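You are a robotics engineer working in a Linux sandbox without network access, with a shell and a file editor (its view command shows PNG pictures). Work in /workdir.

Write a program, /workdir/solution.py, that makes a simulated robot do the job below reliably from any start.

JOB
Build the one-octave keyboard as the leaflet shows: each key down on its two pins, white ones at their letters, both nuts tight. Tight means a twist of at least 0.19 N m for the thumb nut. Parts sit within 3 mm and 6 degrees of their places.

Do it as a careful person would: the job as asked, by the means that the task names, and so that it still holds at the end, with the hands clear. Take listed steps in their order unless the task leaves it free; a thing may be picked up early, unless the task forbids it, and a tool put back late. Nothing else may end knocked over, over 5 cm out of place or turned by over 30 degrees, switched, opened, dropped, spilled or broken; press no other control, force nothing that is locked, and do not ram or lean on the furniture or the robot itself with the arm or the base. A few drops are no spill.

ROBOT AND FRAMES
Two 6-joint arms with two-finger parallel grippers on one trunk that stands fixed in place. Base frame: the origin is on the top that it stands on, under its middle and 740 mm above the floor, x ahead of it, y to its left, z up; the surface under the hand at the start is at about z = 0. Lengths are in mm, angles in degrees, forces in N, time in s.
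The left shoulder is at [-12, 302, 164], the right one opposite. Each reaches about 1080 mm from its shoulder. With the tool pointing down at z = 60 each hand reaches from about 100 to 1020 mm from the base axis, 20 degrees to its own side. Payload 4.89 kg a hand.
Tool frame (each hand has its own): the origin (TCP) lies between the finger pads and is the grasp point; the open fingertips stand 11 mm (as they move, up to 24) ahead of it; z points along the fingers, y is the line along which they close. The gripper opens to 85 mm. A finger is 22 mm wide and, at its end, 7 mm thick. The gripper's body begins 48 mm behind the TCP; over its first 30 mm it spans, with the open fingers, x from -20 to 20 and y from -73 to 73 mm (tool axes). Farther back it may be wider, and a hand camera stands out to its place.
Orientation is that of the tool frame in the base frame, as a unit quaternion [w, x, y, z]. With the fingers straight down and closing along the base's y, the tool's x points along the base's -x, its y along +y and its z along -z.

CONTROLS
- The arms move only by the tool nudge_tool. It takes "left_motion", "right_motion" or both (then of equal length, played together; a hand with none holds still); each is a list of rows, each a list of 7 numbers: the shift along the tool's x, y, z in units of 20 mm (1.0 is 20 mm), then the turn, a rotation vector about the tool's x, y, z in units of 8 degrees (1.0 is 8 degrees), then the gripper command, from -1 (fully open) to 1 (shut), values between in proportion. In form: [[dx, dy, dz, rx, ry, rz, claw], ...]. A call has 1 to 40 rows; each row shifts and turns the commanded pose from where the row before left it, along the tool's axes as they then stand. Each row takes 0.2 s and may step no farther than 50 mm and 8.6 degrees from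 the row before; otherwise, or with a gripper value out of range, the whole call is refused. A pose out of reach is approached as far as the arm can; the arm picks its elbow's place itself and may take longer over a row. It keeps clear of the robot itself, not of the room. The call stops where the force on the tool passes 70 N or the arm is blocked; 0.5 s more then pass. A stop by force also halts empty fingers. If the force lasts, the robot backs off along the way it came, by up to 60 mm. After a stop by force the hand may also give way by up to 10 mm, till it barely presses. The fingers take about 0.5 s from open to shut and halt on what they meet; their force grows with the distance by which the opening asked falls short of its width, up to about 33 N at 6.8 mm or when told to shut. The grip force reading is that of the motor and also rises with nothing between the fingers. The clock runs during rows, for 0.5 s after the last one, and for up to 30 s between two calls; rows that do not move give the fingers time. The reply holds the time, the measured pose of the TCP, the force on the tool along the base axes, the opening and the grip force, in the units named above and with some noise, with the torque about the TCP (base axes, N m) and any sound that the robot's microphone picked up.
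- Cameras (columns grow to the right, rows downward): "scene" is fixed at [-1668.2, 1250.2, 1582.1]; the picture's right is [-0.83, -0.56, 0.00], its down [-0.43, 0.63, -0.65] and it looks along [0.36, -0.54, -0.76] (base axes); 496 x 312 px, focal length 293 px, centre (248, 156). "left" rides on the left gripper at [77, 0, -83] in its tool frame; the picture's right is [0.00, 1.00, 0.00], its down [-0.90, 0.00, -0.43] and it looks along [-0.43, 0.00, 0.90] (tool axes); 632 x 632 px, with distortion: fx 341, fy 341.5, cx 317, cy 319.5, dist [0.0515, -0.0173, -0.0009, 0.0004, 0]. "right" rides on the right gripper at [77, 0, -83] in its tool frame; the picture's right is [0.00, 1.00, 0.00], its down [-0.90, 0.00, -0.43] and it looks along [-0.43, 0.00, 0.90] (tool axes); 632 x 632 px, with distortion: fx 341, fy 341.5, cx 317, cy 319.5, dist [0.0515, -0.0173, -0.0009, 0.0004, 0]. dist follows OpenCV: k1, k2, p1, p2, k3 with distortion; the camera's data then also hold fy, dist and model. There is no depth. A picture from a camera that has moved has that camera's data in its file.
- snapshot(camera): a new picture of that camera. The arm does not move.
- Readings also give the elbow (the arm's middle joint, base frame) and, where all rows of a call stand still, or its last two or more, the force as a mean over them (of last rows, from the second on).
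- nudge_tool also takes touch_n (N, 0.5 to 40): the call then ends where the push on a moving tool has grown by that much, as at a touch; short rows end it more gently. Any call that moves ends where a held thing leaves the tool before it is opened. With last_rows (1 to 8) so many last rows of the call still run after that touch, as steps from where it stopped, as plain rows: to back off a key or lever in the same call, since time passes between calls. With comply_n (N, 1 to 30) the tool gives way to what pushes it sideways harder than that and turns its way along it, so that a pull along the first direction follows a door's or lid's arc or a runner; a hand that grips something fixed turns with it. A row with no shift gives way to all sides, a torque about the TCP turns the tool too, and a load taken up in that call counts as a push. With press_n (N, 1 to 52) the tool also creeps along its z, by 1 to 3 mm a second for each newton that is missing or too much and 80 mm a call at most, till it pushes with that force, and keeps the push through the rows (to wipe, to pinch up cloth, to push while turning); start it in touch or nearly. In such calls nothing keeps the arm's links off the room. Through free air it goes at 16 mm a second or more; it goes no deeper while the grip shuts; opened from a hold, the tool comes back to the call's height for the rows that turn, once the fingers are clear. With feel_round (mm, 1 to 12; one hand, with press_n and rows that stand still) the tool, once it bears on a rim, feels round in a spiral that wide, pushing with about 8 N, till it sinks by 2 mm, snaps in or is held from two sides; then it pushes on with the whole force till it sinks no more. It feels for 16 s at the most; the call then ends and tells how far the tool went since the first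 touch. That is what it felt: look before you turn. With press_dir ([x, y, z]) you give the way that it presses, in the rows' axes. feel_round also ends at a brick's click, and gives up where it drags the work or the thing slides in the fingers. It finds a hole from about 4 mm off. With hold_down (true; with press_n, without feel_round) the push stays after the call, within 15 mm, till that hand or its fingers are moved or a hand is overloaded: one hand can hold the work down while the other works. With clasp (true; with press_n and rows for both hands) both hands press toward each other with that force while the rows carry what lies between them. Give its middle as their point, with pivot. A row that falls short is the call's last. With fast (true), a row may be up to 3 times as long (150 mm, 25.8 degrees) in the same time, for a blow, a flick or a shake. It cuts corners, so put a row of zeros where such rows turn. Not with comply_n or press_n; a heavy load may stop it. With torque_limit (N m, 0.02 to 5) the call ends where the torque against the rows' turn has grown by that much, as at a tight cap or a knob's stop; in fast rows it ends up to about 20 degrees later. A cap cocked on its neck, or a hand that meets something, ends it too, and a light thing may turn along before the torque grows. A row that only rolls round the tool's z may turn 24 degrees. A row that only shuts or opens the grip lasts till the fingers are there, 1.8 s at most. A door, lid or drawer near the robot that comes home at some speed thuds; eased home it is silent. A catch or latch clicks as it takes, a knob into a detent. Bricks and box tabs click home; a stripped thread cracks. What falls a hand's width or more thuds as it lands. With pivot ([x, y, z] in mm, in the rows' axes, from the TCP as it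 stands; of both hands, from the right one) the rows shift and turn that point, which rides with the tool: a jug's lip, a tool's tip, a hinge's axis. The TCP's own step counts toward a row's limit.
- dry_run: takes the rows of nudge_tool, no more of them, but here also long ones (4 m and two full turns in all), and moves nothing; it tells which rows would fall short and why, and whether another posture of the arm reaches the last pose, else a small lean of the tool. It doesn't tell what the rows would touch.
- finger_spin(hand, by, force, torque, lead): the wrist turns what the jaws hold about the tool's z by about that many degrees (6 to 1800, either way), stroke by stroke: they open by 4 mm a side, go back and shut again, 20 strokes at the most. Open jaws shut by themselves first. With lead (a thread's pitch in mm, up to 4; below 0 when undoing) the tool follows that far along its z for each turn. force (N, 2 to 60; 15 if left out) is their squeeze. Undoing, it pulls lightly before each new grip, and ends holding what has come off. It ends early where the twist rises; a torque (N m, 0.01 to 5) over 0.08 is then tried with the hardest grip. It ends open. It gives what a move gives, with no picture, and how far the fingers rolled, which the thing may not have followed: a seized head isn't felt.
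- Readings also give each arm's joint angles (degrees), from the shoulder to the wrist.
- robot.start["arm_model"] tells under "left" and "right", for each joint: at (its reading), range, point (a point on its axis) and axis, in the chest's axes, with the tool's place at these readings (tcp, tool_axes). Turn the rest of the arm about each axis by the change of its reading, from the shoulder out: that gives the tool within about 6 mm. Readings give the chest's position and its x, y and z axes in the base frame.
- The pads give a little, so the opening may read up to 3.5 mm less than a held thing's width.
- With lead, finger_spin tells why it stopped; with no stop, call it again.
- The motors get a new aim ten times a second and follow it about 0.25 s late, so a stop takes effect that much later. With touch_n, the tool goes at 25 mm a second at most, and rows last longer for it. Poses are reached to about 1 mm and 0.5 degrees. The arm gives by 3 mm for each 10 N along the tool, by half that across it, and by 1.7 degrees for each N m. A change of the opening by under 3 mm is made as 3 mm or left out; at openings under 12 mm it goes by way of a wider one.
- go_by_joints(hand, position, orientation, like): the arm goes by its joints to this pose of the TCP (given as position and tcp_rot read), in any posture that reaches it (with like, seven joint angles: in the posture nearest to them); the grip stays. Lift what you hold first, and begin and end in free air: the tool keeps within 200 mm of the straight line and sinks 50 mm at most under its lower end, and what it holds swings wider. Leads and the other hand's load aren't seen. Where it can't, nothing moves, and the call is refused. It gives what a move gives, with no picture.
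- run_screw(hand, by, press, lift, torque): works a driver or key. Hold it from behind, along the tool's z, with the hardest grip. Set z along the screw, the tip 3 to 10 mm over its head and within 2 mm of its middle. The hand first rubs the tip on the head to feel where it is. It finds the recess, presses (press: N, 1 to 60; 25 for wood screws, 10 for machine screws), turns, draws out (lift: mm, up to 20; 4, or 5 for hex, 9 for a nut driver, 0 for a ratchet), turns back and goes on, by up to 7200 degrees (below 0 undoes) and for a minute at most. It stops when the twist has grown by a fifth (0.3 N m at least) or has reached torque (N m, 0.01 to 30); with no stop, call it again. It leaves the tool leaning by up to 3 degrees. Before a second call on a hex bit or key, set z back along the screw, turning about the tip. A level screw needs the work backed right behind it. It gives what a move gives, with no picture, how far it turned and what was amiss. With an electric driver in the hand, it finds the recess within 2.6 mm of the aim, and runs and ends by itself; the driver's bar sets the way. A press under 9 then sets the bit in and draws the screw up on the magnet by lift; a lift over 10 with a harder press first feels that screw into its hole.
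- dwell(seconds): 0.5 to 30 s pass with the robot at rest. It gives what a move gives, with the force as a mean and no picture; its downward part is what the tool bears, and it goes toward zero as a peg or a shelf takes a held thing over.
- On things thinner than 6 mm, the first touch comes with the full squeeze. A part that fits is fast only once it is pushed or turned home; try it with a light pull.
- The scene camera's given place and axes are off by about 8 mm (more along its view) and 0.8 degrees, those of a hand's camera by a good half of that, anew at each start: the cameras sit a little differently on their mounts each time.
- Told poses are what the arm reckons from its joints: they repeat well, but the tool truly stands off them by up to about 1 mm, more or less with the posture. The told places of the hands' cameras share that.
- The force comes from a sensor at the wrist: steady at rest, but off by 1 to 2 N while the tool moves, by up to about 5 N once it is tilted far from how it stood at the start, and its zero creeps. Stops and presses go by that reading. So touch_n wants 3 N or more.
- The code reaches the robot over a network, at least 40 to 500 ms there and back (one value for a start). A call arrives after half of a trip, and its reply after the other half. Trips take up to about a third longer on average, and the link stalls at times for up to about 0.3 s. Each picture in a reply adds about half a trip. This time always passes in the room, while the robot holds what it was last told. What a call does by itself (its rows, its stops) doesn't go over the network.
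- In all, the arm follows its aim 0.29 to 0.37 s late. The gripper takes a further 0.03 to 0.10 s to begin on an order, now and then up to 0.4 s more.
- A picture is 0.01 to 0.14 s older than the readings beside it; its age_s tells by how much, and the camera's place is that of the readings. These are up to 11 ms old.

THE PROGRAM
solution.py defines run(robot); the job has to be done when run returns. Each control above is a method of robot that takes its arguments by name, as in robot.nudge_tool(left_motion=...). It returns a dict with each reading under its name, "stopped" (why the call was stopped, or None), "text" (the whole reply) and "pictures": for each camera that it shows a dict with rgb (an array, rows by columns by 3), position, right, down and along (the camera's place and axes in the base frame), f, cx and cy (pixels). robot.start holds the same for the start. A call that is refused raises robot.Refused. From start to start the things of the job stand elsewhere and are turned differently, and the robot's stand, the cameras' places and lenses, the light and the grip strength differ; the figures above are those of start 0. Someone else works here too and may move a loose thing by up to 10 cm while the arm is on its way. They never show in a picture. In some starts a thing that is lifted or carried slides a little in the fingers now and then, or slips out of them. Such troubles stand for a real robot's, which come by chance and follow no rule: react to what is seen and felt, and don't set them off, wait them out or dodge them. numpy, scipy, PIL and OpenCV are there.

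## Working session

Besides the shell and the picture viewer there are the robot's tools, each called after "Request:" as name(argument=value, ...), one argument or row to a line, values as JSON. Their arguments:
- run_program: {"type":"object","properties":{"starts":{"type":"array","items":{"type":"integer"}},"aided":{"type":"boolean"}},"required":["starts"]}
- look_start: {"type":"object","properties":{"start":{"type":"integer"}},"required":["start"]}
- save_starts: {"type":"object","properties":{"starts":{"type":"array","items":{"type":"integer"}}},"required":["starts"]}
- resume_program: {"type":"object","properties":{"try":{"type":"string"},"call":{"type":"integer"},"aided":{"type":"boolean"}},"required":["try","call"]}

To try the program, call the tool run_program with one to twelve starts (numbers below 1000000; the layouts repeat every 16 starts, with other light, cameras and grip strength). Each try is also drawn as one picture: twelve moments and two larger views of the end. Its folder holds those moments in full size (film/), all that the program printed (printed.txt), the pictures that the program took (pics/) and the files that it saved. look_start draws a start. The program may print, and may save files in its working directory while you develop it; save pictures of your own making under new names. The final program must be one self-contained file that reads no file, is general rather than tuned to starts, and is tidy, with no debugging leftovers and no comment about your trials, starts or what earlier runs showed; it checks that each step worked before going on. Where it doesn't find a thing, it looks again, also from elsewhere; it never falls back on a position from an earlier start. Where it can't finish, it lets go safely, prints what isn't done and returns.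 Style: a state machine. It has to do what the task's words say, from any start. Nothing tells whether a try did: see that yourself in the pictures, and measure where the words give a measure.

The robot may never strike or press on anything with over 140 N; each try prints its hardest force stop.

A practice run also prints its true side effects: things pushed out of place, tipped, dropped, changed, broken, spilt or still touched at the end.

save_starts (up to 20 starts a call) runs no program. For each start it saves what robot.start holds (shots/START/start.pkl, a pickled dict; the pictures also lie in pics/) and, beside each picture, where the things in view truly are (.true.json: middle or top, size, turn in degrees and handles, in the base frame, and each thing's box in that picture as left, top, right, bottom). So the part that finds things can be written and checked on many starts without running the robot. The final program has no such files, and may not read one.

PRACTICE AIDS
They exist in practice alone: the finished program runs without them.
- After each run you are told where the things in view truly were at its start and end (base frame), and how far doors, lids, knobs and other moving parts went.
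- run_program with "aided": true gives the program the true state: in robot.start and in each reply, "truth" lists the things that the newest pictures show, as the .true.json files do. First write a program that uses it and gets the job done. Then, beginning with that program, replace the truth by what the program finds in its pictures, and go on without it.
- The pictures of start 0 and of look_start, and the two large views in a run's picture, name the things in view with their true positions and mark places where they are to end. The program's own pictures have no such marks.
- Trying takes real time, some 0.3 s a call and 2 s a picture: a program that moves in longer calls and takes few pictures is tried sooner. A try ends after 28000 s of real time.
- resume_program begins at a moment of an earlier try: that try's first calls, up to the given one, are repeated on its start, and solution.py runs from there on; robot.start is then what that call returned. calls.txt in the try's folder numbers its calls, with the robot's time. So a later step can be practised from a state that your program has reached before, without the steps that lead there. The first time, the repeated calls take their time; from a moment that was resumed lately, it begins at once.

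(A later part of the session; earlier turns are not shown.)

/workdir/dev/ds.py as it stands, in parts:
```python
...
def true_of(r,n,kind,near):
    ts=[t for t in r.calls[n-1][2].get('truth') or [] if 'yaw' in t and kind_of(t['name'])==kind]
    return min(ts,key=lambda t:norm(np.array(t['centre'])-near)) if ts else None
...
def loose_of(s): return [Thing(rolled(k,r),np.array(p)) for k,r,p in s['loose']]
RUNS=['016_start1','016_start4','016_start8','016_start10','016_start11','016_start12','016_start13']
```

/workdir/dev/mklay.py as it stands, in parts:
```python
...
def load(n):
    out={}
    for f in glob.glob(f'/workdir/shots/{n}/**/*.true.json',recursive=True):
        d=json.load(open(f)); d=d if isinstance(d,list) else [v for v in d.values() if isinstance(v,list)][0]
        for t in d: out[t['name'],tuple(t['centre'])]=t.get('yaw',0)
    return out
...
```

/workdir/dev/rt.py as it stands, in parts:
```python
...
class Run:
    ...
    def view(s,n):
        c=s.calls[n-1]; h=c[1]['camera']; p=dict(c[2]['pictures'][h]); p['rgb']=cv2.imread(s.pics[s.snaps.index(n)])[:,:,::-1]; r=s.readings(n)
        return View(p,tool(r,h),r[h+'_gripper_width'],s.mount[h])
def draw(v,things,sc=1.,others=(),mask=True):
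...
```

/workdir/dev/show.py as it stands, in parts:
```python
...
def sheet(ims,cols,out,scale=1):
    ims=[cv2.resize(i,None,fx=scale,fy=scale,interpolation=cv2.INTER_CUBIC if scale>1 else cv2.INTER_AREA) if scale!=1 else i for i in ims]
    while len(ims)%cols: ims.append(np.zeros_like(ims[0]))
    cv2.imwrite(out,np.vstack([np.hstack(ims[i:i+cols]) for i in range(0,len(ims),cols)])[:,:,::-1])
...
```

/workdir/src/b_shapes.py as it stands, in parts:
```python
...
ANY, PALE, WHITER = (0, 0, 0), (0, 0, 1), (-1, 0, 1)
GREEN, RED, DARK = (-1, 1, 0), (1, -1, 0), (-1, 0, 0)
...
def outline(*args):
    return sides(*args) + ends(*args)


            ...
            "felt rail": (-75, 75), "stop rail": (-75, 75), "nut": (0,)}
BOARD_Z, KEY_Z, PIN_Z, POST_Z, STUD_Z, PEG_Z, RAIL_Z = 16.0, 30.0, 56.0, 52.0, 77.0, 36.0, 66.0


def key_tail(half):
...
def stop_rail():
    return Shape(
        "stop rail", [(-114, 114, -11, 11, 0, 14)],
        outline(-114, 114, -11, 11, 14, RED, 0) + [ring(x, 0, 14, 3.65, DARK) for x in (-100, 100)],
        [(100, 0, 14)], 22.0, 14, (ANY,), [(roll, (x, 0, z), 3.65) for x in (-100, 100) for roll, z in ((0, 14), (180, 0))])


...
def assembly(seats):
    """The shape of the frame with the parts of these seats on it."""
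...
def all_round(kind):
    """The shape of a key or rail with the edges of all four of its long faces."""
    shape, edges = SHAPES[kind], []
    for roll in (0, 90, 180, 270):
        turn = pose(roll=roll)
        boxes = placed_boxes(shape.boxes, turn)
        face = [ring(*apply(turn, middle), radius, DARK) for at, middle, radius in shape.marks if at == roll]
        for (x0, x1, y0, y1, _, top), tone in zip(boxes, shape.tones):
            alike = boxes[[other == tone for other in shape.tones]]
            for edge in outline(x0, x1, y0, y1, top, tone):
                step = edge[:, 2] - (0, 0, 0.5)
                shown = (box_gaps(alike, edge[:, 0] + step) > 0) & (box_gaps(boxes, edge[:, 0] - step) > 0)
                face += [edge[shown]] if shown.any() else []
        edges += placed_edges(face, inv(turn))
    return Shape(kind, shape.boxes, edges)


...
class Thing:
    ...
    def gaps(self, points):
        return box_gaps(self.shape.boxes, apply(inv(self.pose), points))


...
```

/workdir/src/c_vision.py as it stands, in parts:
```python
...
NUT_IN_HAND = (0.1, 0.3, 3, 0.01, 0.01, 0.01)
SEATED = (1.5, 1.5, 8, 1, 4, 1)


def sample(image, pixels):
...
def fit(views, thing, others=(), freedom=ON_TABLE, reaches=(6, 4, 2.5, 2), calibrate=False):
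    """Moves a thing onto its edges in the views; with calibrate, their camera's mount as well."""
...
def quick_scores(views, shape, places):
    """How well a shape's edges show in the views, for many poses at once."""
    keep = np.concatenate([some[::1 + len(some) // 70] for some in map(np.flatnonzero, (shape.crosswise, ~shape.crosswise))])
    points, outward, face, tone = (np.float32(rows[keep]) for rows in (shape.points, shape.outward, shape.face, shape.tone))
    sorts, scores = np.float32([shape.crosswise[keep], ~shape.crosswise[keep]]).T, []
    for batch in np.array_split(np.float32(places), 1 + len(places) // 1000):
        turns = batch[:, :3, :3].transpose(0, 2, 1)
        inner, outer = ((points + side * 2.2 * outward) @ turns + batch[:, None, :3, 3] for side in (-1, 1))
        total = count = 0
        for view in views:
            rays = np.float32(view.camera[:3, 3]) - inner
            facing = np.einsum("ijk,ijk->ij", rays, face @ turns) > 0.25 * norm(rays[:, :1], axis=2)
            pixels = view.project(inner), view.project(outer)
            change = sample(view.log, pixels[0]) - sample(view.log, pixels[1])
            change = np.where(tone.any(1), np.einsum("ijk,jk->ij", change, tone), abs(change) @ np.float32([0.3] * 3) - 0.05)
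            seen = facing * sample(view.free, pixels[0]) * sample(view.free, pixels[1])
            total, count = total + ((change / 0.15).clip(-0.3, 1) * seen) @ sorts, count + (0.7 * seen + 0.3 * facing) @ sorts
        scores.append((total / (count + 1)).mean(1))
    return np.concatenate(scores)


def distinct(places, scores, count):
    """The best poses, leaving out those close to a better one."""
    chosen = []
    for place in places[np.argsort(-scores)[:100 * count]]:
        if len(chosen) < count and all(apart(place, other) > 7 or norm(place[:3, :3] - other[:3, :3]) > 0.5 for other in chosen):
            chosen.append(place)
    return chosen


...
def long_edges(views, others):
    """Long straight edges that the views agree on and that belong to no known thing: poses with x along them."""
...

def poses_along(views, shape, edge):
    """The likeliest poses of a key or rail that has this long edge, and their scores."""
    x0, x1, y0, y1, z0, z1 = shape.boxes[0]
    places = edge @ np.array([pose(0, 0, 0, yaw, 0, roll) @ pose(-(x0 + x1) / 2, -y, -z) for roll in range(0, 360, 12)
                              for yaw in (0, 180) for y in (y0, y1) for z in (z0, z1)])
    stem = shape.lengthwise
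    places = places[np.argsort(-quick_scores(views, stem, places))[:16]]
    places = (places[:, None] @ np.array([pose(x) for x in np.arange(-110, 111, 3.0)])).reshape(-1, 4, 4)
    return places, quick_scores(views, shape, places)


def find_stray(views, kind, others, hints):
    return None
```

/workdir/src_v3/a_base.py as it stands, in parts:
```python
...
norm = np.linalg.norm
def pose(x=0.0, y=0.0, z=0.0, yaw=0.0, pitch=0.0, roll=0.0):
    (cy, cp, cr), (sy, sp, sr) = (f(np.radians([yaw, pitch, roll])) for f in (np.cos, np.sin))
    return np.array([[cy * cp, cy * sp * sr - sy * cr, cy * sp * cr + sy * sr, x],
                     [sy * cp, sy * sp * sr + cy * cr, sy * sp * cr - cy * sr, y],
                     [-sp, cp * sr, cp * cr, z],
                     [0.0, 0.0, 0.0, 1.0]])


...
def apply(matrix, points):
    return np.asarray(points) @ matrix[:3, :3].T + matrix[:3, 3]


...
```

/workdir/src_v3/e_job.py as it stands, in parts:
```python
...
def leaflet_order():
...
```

```bash
cd /workdir && python3 - <<'E'
s=open('src/c_vision.py').read()
def rep(a,b):
    global s
    assert s.count(a)==1,a
    s=s.replace(a,b)
rep('''    """How well a shape's edges show in the views, for many poses at once."""''','''    """How well a shape's edges across it and along it show in the views, for many poses at once."""''')
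rep("scores.append((total / (count + 1)).mean(1))","scores.append(total / (count + 1))")
rep("places[np.argsort(-scores)[:100 * count]]","places[np.argsort(-scores.sum(1))[:100 * count]]")
rep('''    stem = shape.lengthwise
    places = places[np.argsort(-quick_scores(views, stem, places))[:16]]
''','''    places = places[np.argsort(-quick_scores(views, shape, places)[:, 1])[:16]]
''')
rep("SEATED = (1.5, 1.5, 8, 1, 4, 1)\n","SEATED = (1.5, 1.5, 8, 1, 4, 1)\nFREE = (10, 10, 10, 10, 5, 5)\n")
a=s.index('def find_stray')
s=s[:a]+'''def find_stray(views, kind, others, hints):
    """A part that lies anyhow among the known things."""
    shape = all_round(kind)
    places, scores = map(np.concatenate, zip(*(poses_along(views, shape, edge) for edge in long_edges(views, others)[:24])))
    found = []
    for place in [*hints, *distinct(places, scores, 20)]:
        part = Thing(shape, place)
        quality, share = fit(views, part, others, FREE)
        hull = apply(part.pose, shape.hull)
        depth = -min(hull[:, 2].min(), *(thing.gaps(hull).min() for thing in others))
        found.append((quality - 0.05 * max(0, depth - 2), quality, share, depth, part))
    return sorted(found, key=lambda f: -f[0])
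'''
open('src/c_vision.py','w').write(s)
s=open('src/b_shapes.py').read()
s=s.replace("56.0, 52.0, 77.0, 36.0, 66.0\n","56.0, 52.0, 77.0, 36.0, 66.0\nLEAFLET_X = 500.0     # the leaflet leans away from here\n")
open('src/b_shapes.py','w').write(s)
E
cd dev; cat > t19.py <<'E'
exec(open('/workdir/dev/ds.py').read())
def cases():
    for name in RUNS+MORE:
        r=Run(name)
        if not os.path.exists(r.d+'/seeks.pkl'): continue
        for s in pickle.load(open(r.d+'/seeks.pkl','rb')): yield name,r,s
MORE=[]
sel=sys.argv[1].split(',') if len(sys.argv)>1 else None
ims=[]
for name,r,s in cases():
    n=s['call']; tag=f'{name[9:]}/{n}'
    if s['kind']=='nut' or (sel and tag not in sel and name[9:] not in sel): continue
    seats=leaflet_order(); F=Thing(assembly([q for q,f in zip(seats,s['filled']) if f]),np.array(s['frame'])); others=[F]+loose_of(s)
    vs=[r.view(k) for k in (n-4,n-2,n)]; t0=time.time()
    res=find_stray(vs,s['kind'],others,[F.pose@seats[s['seat']].pose])
    out=f'{tag} {s["kind"]} {time.time()-t0:.0f}s'
    for sc,q,sh,d,p in res[:3]:
        t=true_of(r,n,s['kind'],p.middle); e=norm(t['centre']-p.middle); tilt=np.degrees(np.arccos(p.pose[2,2]))
        out+=f" | {'OK ' if e<4 and abs(tilt-t['tilt'])<12 else 'bad'} {sc:.2f} q{q:.2f} d{d:.0f} e{e:.0f} t{tilt:.0f}/{t['tilt']}"
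    print(out,flush=True)
    if sel and '/' in sel[0]: ims+=[draw(v,[res[0][-1]],1,others,False) for v in vs]
if ims: sheet(ims,3,'/workdir/v/s1.png',1)
E
(python3 t19.py 1,4,10,11 > o1.txt 2>&1 &  python3 t19.py 8,13 > o2.txt 2>&1; wait); cat o1.txt o2.txt
```

```text
1/74 sharp 12s | OK  0.93 q0.93 d2 e3 t0/0 | OK  0.89 q0.89 d1 e2 t0/0 | OK  0.81 q0.81 d-1 e1 t136/135
1/88 sharp 12s | OK  0.95 q0.95 d0 e2 t0/0 | OK  0.81 q0.81 d0 e1 t89/90 | OK  0.81 q0.81 d0 e1 t90/90
1/102 sharp 10s | OK  0.80 q0.80 d1 e1 t1/0 | OK  0.80 q0.80 d1 e1 t1/0 | OK  0.79 q0.79 d1 e1 t1/0
1/116 sharp 10s | OK  0.87 q0.87 d1 e1 t1/0 | OK  0.87 q0.87 d1 e1 t1/0 | OK  0.86 q0.86 d1 e1 t88/90
1/130 C 11s | bad 0.94 q0.97 d3 e25 t3/37 | bad 0.83 q0.86 d2 e147 t1/37 | OK  0.83 q0.83 d0 e2 t38/37
1/156 E 12s | OK  1.00 q1.00 d2 e2 t1/0 | OK  0.99 q1.00 d2 e2 t2/0 | bad 0.96 q0.96 d1 e47 t1/0
1/167 F 15s | OK  0.96 q0.97 d2 e2 t0/0 | bad 0.86 q0.87 d2 e124 t0/0 | bad 0.86 q0.86 d0 e25 t19/0
1/181 G 14s | bad 0.91 q0.91 d2 e120 t18/47 | bad 0.91 q0.91 d1 e121 t19/47 | OK  0.81 q0.81 d-1 e2 t46/47
1/195 A 13s | OK  0.86 q0.86 d2 e2 t89/90 | OK  0.85 q0.85 d2 e2 t89/90 | bad 0.83 q0.83 d2 e142 t1/90
1/227 stop rail 7s | bad 0.59 q0.59 d-0 e199 t51/0 | bad 0.59 q0.59 d-0 e199 t129/0 | bad 0.37 q0.61 d7 e175 t66/0
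4/446 B 11s | OK  0.82 q0.82 d1 e1 t89/90 | OK  0.82 q0.82 d1 e1 t89/90 | OK  0.82 q0.82 d1 e1 t89/90
10/243 G 15s | bad 0.98 q0.98 d2 e102 t174/79 | bad 0.94 q0.94 d1 e101 t175/79 | bad 0.87 q0.87 d1 e126 t3/79
10/437 B 11s | OK  0.84 q0.88 d3 e2 t89/90 | OK  0.84 q0.87 d3 e2 t89/90 | OK  0.83 q0.87 d3 e2 t89/90
11/52 felt rail 9s | OK  1.00 q1.00 d2 e1 t2/0 | OK  1.00 q1.00 d2 e1 t2/0 | OK  1.00 q1.00 d2 e2 t1/0
11/170 sharp 9s | OK  0.85 q0.85 d1 e1 t2/0 | OK  0.85 q0.85 d2 e2 t5/6 | OK  0.84 q0.84 d1 e1 t2/0
11/281 sharp 9s | bad 0.82 q0.82 d2 e15 t175/6 | OK  0.81 q0.81 d1 e1 t1/0 | OK  0.81 q0.81 d1 e1 t1/0
11/290 C 11s | OK  1.00 q1.00 d0 e1 t1/0 | OK  1.00 q1.00 d0 e1 t1/0 | OK  1.00 q1.00 d0 e1 t0/0
11/322 D 15s | OK  0.81 q0.81 d1 e1 t89/90 | bad 0.73 q0.73 d-0 e208 t7/90 | bad 0.73 q0.73 d-0 e208 t7/90
11/847 B 10s | bad 0.83 q0.83 d2 e40 t178/0 | OK  0.83 q0.83 d1 e1 t0/0 | OK  0.83 q0.83 d1 e1 t0/0
11/861 stop rail 7s | bad 0.61 q0.71 d4 e232 t9/0 | bad 0.59 q0.70 d4 e232 t171/0 | bad 0.59 q0.70 d4 e232 t9/0
8/44 felt rail 12s | OK  0.93 q0.93 d1 e2 t1/0 | OK  0.93 q0.93 d1 e2 t1/0 | OK  0.93 q0.93 d1 e2 t1/0
8/58 sharp 11s | OK  0.88 q0.88 d0 e1 t0/0 | OK  0.87 q0.87 d0 e2 t0/0 | OK  0.86 q0.86 d0 e1 t60/60
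8/72 sharp 13s | OK  0.86 q0.86 d1 e2 t59/60 | OK  0.86 q0.86 d1 e2 t59/60 | OK  0.83 q0.83 d1 e2 t2/0
8/86 sharp 10s | OK  0.89 q0.89 d1 e1 t88/90 | OK  0.89 q0.89 d1 e1 t88/90 | OK  0.89 q0.89 d1 e1 t88/90
8/100 sharp 9s | OK  0.88 q0.88 d1 e2 t60/60 | OK  0.88 q0.88 d1 e2 t60/60 | OK  0.86 q0.86 d1 e1 t87/90
8/165 C 11s | bad 0.89 q0.89 d2 e219 t0/32 | bad 0.89 q0.89 d2 e219 t0/32 | bad 0.89 q0.89 d2 e219 t0/32
8/179 D 13s | bad 0.76 q0.77 d2 e221 t1/5 | bad 0.63 q0.77 d5 e222 t179/5 | OK  0.62 q0.62 d-3 e1 t5/5
8/193 E 12s | bad 0.87 q0.87 d2 e137 t4/90 | bad 0.86 q0.86 d2 e137 t4/90 | OK  0.81 q0.81 d1 e1 t90/90
8/207 F 10s | bad 0.86 q0.86 d1 e80 t31/179 | OK  0.83 q0.83 d1 e2 t179/179 | bad 0.79 q0.79 d-2 e213 t5/179
8/221 G 9s | OK  0.94 q0.94 d1 e2 t1/1 | OK  0.94 q0.94 d1 e2 t1/1 | OK  0.94 q0.94 d1 e2 t1/1
8/235 B 12s | OK  0.86 q0.86 d0 e2 t86/85 | OK  0.86 q0.86 d1 e2 t85/85 | OK  0.86 q0.86 d0 e2 t87/85
8/249 stop rail 7s | bad 0.40 q0.40 d-1 e413 t5/0 | bad 0.23 q0.67 d11 e139 t71/0 | bad 0.23 q0.67 d11 e139 t71/0
13/43 felt rail 8s | OK  0.92 q0.92 d2 e2 t1/0 | bad 0.87 q1.00 d5 e32 t175/0 | bad 0.87 q1.00 d5 e32 t175/0
13/57 sharp 9s | OK  0.84 q0.84 d2 e3 t130/131 | OK  0.84 q0.84 d2 e3 t130/131 | OK  0.83 q0.83 d2 e3 t130/131
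13/71 sharp 10s | OK  0.74 q0.82 d3 e4 t129/131 | OK  0.73 q0.81 d3 e4 t129/131 | OK  0.72 q0.80 d4 e4 t129/131
13/119 sharp 9s | OK  0.90 q0.90 d2 e2 t0/0 | bad 0.83 q0.83 d1 e13 t180/0 | OK  0.83 q0.83 d1 e2 t1/0
13/133 C 11s | bad 0.85 q0.95 d4 e186 t1/47 | bad 0.84 q0.95 d4 e186 t1/47 | bad 0.84 q0.95 d4 e186 t1/47
13/147 D 13s | OK  0.85 q0.85 d2 e2 t89/90 | OK  0.85 q0.85 d2 e2 t89/90 | OK  0.84 q0.84 d2 e2 t89/90
13/161 E 10s | bad 0.87 q0.87 d1 e139 t1/90 | bad 0.86 q0.86 d1 e139 t1/90 | OK  0.83 q0.83 d2 e2 t89/90
13/187 F 10s | OK  1.00 q1.00 d2 e2 t0/0 | OK  1.00 q1.00 d2 e2 t0/0 | OK  1.00 q1.00 d2 e2 t0/0
13/201 A 10s | bad 0.84 q0.84 d1 e187 t87/90 | bad 0.83 q0.83 d1 e186 t88/90 | bad 0.81 q0.81 d1 e188 t87/90
13/215 B 11s | bad 0.88 q0.88 d1 e96 t89/90 | bad 0.88 q0.88 d1 e96 t89/90 | bad 0.88 q0.88 d1 e131 t88/90
13/237 stop rail 9s | bad 0.96 q0.96 d1 e2 t176/4 | OK  0.96 q0.96 d1 e2 t4/4 | bad 0.96 q0.96 d1 e2 t176/4
```

```bash
cd /workdir/dev; python3 t19.py 8/249,13/237
```

```text
8/249 stop rail 6s | bad 0.40 q0.40 d-1 e413 t5/0 | bad 0.23 q0.67 d11 e139 t71/0 | bad 0.23 q0.67 d11 e139 t71/0
13/237 stop rail 6s | bad 0.96 q0.96 d1 e2 t176/4 | OK  0.96 q0.96 d1 e2 t4/4 | bad 0.96 q0.96 d1 e2 t176/4
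```

View /workdir/v/s1.png

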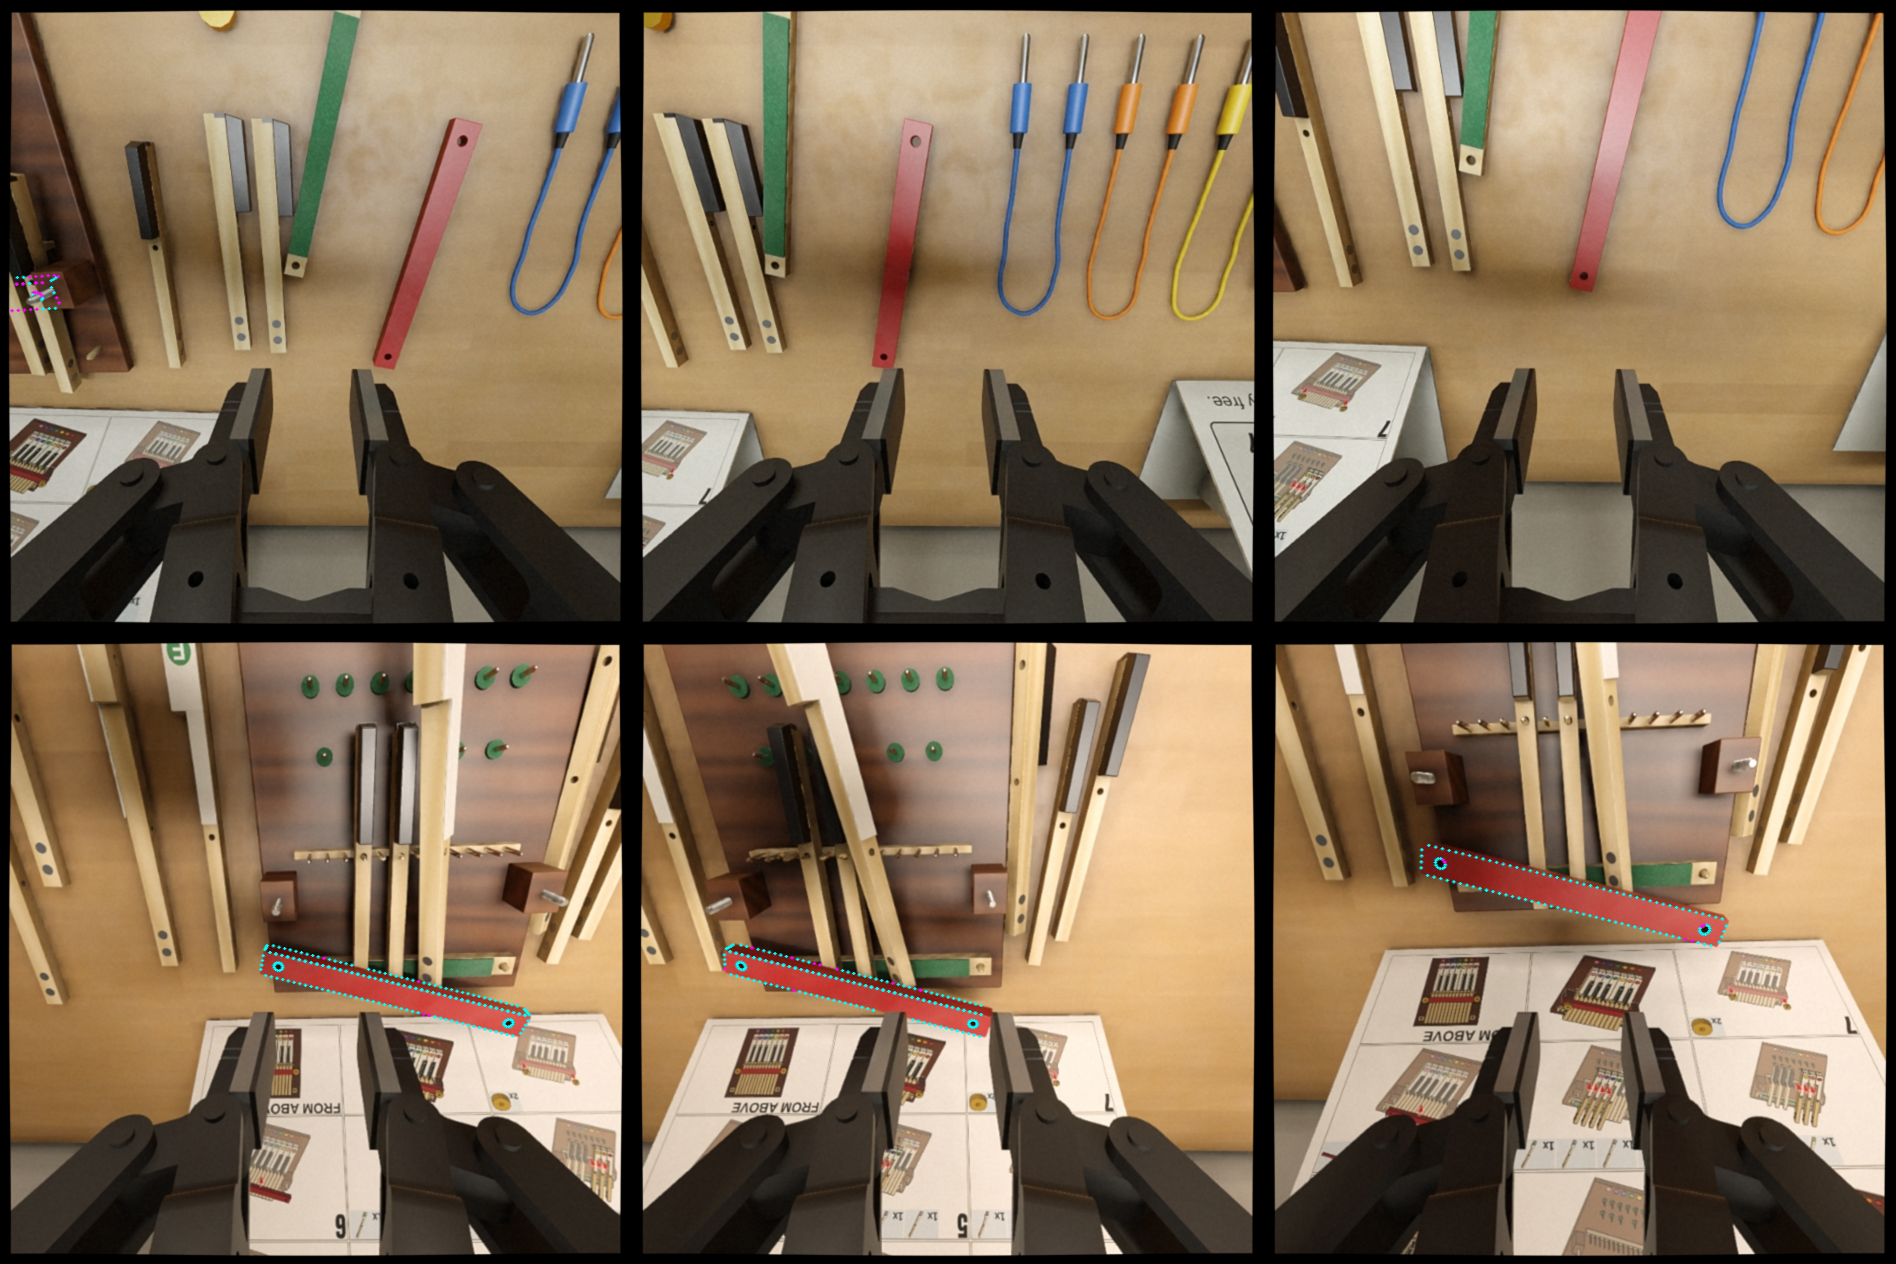

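```bash
cd /workdir && python3 - <<'E'
s=open('src/c_vision.py').read()
def rep(a,b):
    global s
    assert s.count(a)==1,a
    s=s.replace(a,b)
a=s.index('def poses_along')
s=s[:a]+'''def bar_guesses(views, shape, others):
    """The likeliest poses of a key or rail that lies anyhow."""
    x0, x1, y0, y1, z0, z1 = shape.boxes[0]
    turns = np.array([pose(0, 0, 0, yaw, 0, roll) @ pose(-(x0 + x1) / 2, -y, -z)
                      for roll in range(0, 360, 12) for yaw in (0, 180) for y in (y0, y1) for z in (z0, z1)])
    places = (np.array([np.eye(4), *long_edges(views, others)[:70]])[:, None] @ turns).reshape(-1, 4, 4)
    places = places[[is_free(Thing(shape, place), others, shape.axis) for place in places]]
    places = places[np.argsort(-quick_scores(views, shape, places)[:, 1])[:300]]
    places = (places[:, None] @ np.array([pose(x) for x in np.arange(-110, 111, 3.0)])).reshape(-1, 4, 4)
    return distinct(places, quick_scores(views, shape, places), 24)


def find_stray(views, kind, others, hints):
    """A part that lies anyhow among the known things."""
    shape = all_round(kind)
    found = []
    for place in [*hints, *bar_guesses(views, shape, others)]:
        part = Thing(shape, place)
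        quality, share = fit(views, part, others, FREE)
        hull = apply(part.pose, np.vstack([shape.hull, shape.hull * (1, 0, 0) + (0, 0, 8)]))
        depth = -min(hull[:, 2].min(), *(thing.gaps(hull).min() for thing in others))
        found.append((quality - 0.05 * max(0, depth - 2.5) - 0.3 * (1 - share), quality, share, depth, part))
    return sorted(found, key=lambda f: -f[0])
'''
rep('''    places = places[[is_free(Thing(shape, place), others, shape.axis) for place in places]]
''','''    middles = places[:, :3] @ (*(shape.boxes[0, ::2] + shape.boxes[0, 1::2]) / 2, 1)
    places = places[np.min([middles[:, 2], *(thing.gaps(middles) for thing in others)], 0) > 3]
''')
open('src/c_vision.py','w').write(s)
s=open('src/b_shapes.py').read()
rep("22.0, 14, (ANY,),","22.0, 14, (RED,),")
rep("for (x0, x1, y0, y1, _, top), tone","for (x0, x1, y0, y1, bottom, top), tone")
rep("outline(x0, x1, y0, y1, top, tone):","outline(x0, x1, y0, y1, top, tone, bottom if tone == RED else top):")
open('src/b_shapes.py','w').write(s)
s=open('dev/t19.py').read()
rep("    vs=[r.view(k)","    others+=[p for p in PREV.get(name,[]) if (t:=true_of(r,n,p.kind,p.middle)) and norm(t['centre']-p.middle)<5]\n    vs=[r.view(k)")
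rep("MORE=[]","MORE=[]; PREV={}")
rep("    print(out,flush=True)","""    print(out,flush=True)
    for sc,q,sh,d,p in res[:8]:
        t=true_of(r,n,s['kind'],p.middle)
        if norm(t['centre']-p.middle)<4 and abs(np.degrees(np.arccos(p.pose[2,2]))-t['tilt'])<12 and all(norm(o.middle-p.middle)>5 for o in others): PREV.setdefault(name,[]).append(p); others.append(p)""")
rep("d{d:.0f}","s{sh:.2f} d{d:.0f}")
open('dev/t19.py','w').write(s)
E
cd dev; (python3 t19.py 1,4,10,11 > o1.txt 2>&1 &  python3 t19.py 8,13 > o2.txt 2>&1; wait); cat o1.txt o2.txt
```

```text
1/74 sharp 8s | OK  0.81 q0.81 s1.00 d-1 e1 t136/135 | OK  0.73 q0.93 s0.82 d5 e3 t0/0 | bad 0.44 q0.44 s1.00 d0 e12 t171/135
1/88 sharp 8s | OK  0.80 q0.81 s0.96 d0 e1 t89/90 | OK  0.80 q0.81 s0.96 d0 e1 t90/90 | OK  0.80 q0.81 s0.96 d0 e1 t89/90
1/102 sharp 7s | OK  0.78 q0.80 s0.94 d1 e1 t1/0 | OK  0.78 q0.80 s0.94 d1 e1 t1/0 | OK  0.78 q0.80 s0.93 d1 e1 t1/0
1/116 sharp 7s | OK  0.86 q0.86 s1.00 d1 e1 t88/90 | OK  0.86 q0.86 s1.00 d1 e1 t87/90 | OK  0.86 q0.86 s1.00 d1 e1 t88/90
1/130 C 9s | OK  0.81 q0.83 s0.92 d0 e2 t38/37 | OK  0.80 q0.83 s0.92 d0 e2 t38/37 | OK  0.80 q0.83 s0.92 d0 e2 t38/37
1/156 E 8s | OK  0.97 q1.00 s0.89 d2 e2 t0/0 | OK  0.97 q1.00 s0.89 d2 e2 t1/0 | OK  0.97 q1.00 s0.89 d2 e2 t2/0
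1/167 F 9s | OK  0.95 q0.99 s0.87 d2 e2 t0/0 | OK  0.95 q0.99 s0.87 d2 e2 t1/0 | OK  0.95 q0.99 s0.87 d2 e2 t1/0
1/181 G 10s | OK  0.78 q0.81 s0.90 d-1 e2 t46/47 | bad 0.62 q0.65 s0.91 d-1 e6 t135/47 | bad 0.50 q0.76 s0.72 d6 e139 t180/47
1/195 A 9s | OK  0.86 q0.86 s1.00 d2 e2 t89/90 | OK  0.85 q0.85 s1.00 d2 e2 t89/90 | OK  0.85 q0.85 s1.00 d2 e2 t89/90
1/227 stop rail 7s | OK  0.99 q0.99 s1.00 d1 e1 t2/0 | bad 0.99 q0.99 s1.00 d1 e1 t178/0 | OK  0.99 q0.99 s1.00 d1 e1 t2/0
4/446 B 11s | OK  0.82 q0.82 s1.00 d1 e1 t89/90 | bad 0.48 q0.68 s1.00 d7 e8 t94/90 | bad 0.47 q0.58 s0.65 d1 e210 t173/90
10/243 G 14s | OK  0.74 q0.75 s0.98 d1 e1 t79/79 | bad 0.46 q0.47 s0.97 d1 e66 t176/79 | bad 0.44 q0.46 s0.95 d2 e36 t177/79
10/437 B 14s | OK  0.87 q0.88 s1.00 d3 e2 t89/90 | OK  0.86 q0.87 s1.00 d3 e2 t89/90 | bad 0.73 q0.73 s1.00 d0 e183 t116/90
11/52 felt rail 11s | OK  1.00 q1.00 s1.00 d2 e1 t2/0 | OK  1.00 q1.00 s1.00 d2 e1 t2/0 | OK  1.00 q1.00 s1.00 d2 e2 t1/0
11/170 sharp 10s | OK  0.81 q0.84 s0.88 d1 e1 t2/0 | OK  0.81 q0.84 s0.88 d1 e1 t2/0 | bad 0.60 q0.83 s0.40 d4 e17 t176/6
11/281 sharp 14s | OK  0.77 q0.78 s0.94 d1 e2 t2/0 | bad 0.56 q0.80 s0.49 d4 e18 t177/6 | bad 0.54 q0.70 s0.62 d3 e4 t4/6
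11/290 C 12s | OK  0.98 q1.00 s0.92 d0 e1 t1/0 | OK  0.98 q1.00 s0.92 d0 e1 t1/0 | OK  0.98 q1.00 s0.92 d0 e1 t0/0
11/322 D 12s | OK  0.79 q0.81 s0.92 d1 e1 t89/90 | OK  0.79 q0.81 s0.92 d1 e1 t88/90 | OK  0.49 q0.66 s0.92 d5 e3 t90/90
11/847 B 12s | OK  0.83 q0.83 s1.00 d1 e1 t0/0 | OK  0.83 q0.83 s1.00 d1 e1 t0/0 | OK  0.83 q0.83 s1.00 d1 e1 t0/0
11/861 stop rail 8s | bad 0.99 q0.99 s1.00 d1 e1 t179/0 | bad 0.99 q0.99 s1.00 d1 e1 t179/0 | bad 0.99 q0.99 s1.00 d1 e1 t179/0
8/44 felt rail 8s | OK  0.93 q0.93 s1.00 d1 e2 t2/0 | OK  0.93 q0.93 s1.00 d1 e2 t1/0 | OK  0.93 q0.93 s1.00 d1 e2 t1/0
8/58 sharp 8s | OK  0.86 q0.86 s1.00 d0 e1 t60/60 | OK  0.86 q0.86 s1.00 d0 e1 t60/60 | OK  0.86 q0.86 s1.00 d0 e1 t60/60
8/72 sharp 8s | OK  0.81 q0.83 s0.92 d1 e2 t2/0 | OK  0.80 q0.83 s0.92 d1 e2 t2/0 | OK  0.80 q0.82 s0.92 d1 e2 t2/0
8/86 sharp 8s | OK  0.89 q0.89 s1.00 d1 e1 t88/90 | OK  0.89 q0.89 s1.00 d1 e1 t88/90 | OK  0.89 q0.89 s1.00 d1 e1 t87/90
8/100 sharp 8s | OK  0.86 q0.86 s1.00 d1 e1 t87/90 | OK  0.86 q0.86 s1.00 d1 e1 t87/90 | OK  0.86 q0.86 s1.00 d1 e1 t87/90
8/165 C 9s | OK  0.86 q0.89 s0.91 d1 e2 t31/32 | OK  0.86 q0.88 s0.91 d1 e2 t31/32 | OK  0.86 q0.88 s0.91 d1 e2 t31/32
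8/179 D 10s | bad 0.60 q0.63 s0.90 d-6 e5 t6/5 | OK  0.59 q0.62 s0.89 d-3 e1 t5/5 | OK  0.57 q0.60 s0.88 d-2 e3 t14/5
8/193 E 9s | OK  0.81 q0.81 s1.00 d1 e1 t90/90 | OK  0.81 q0.81 s1.00 d1 e1 t90/90 | OK  0.81 q0.81 s1.00 d1 e1 t90/90
8/207 F 10s | OK  0.83 q0.83 s1.00 d1 e2 t179/179 | bad 0.68 q0.74 s1.00 d4 e5 t166/179 | bad 0.67 q0.74 s1.00 d4 e5 t166/179
8/221 G 9s | OK  0.94 q0.94 s1.00 d1 e2 t1/1 | OK  0.94 q0.94 s1.00 d1 e2 t1/1 | OK  0.94 q0.94 s1.00 d1 e2 t1/1
8/235 B 11s | OK  0.86 q0.86 s1.00 d0 e2 t86/85 | OK  0.86 q0.86 s1.00 d1 e2 t85/85 | OK  0.86 q0.86 s1.00 d0 e2 t87/85
8/249 stop rail 10s | bad 0.97 q0.97 s0.98 d1 e1 t180/0 | OK  0.97 q0.97 s0.98 d1 e1 t0/0 | bad 0.97 q0.97 s0.98 d1 e1 t180/0
13/43 felt rail 11s | OK  0.96 q0.98 s0.94 d2 e2 t1/0 | OK  0.92 q0.94 s0.95 d2 e2 t0/0 | OK  0.92 q0.94 s0.95 d2 e2 t0/0
13/57 sharp 12s | OK  0.83 q0.84 s0.96 d2 e3 t130/131 | OK  0.83 q0.84 s0.96 d2 e3 t130/131 | OK  0.83 q0.84 s0.96 d2 e3 t130/131
13/71 sharp 12s | OK  0.72 q0.77 s0.92 d3 e3 t2/0 | OK  0.71 q0.79 s0.89 d3 e3 t0/0 | bad 0.39 q0.43 s0.88 d3 e165 t143/0
13/119 sharp 11s | OK  0.82 q0.84 s0.93 d2 e2 t2/0 | bad 0.45 q0.70 s0.37 d4 e29 t95/0 | bad 0.42 q0.44 s0.93 d-6 e75 t165/0
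13/133 C 13s | bad 0.43 q0.53 s0.66 d2 e41 t93/47 | bad 0.40 q0.43 s0.91 d-12 e18 t175/47 | bad 0.38 q0.41 s0.90 d-14 e37 t176/47
13/147 D 10s | OK  0.85 q0.85 s1.00 d2 e2 t89/90 | OK  0.85 q0.85 s1.00 d2 e2 t89/90 | OK  0.85 q0.85 s1.00 d2 e2 t89/90
13/161 E 13s | OK  0.83 q0.83 s1.00 d2 e2 t89/90 | OK  0.83 q0.83 s1.00 d2 e2 t89/90 | OK  0.83 q0.83 s1.00 d2 e2 t89/90
13/187 F 14s | OK  1.00 q1.00 s1.00 d2 e2 t0/0 | OK  1.00 q1.00 s1.00 d2 e2 t0/0 | OK  1.00 q1.00 s1.00 d2 e2 t0/0
13/201 A 11s | OK  0.79 q0.79 s1.00 d1 e2 t90/90 | OK  0.79 q0.79 s1.00 d1 e2 t90/90 | bad 0.69 q0.69 s1.00 d1 e236 t42/90
13/215 B 10s | OK  0.85 q0.85 s1.00 d2 e2 t90/90 | OK  0.85 q0.85 s1.00 d2 e2 t90/90 | OK  0.85 q0.85 s1.00 d2 e2 t90/90
13/237 stop rail 10s | OK  0.95 q0.95 s1.00 d1 e2 t4/4 | bad 0.95 q0.95 s1.00 d1 e2 t176/4 | OK  0.95 q0.95 s1.00 d1 e2 t4/4
```

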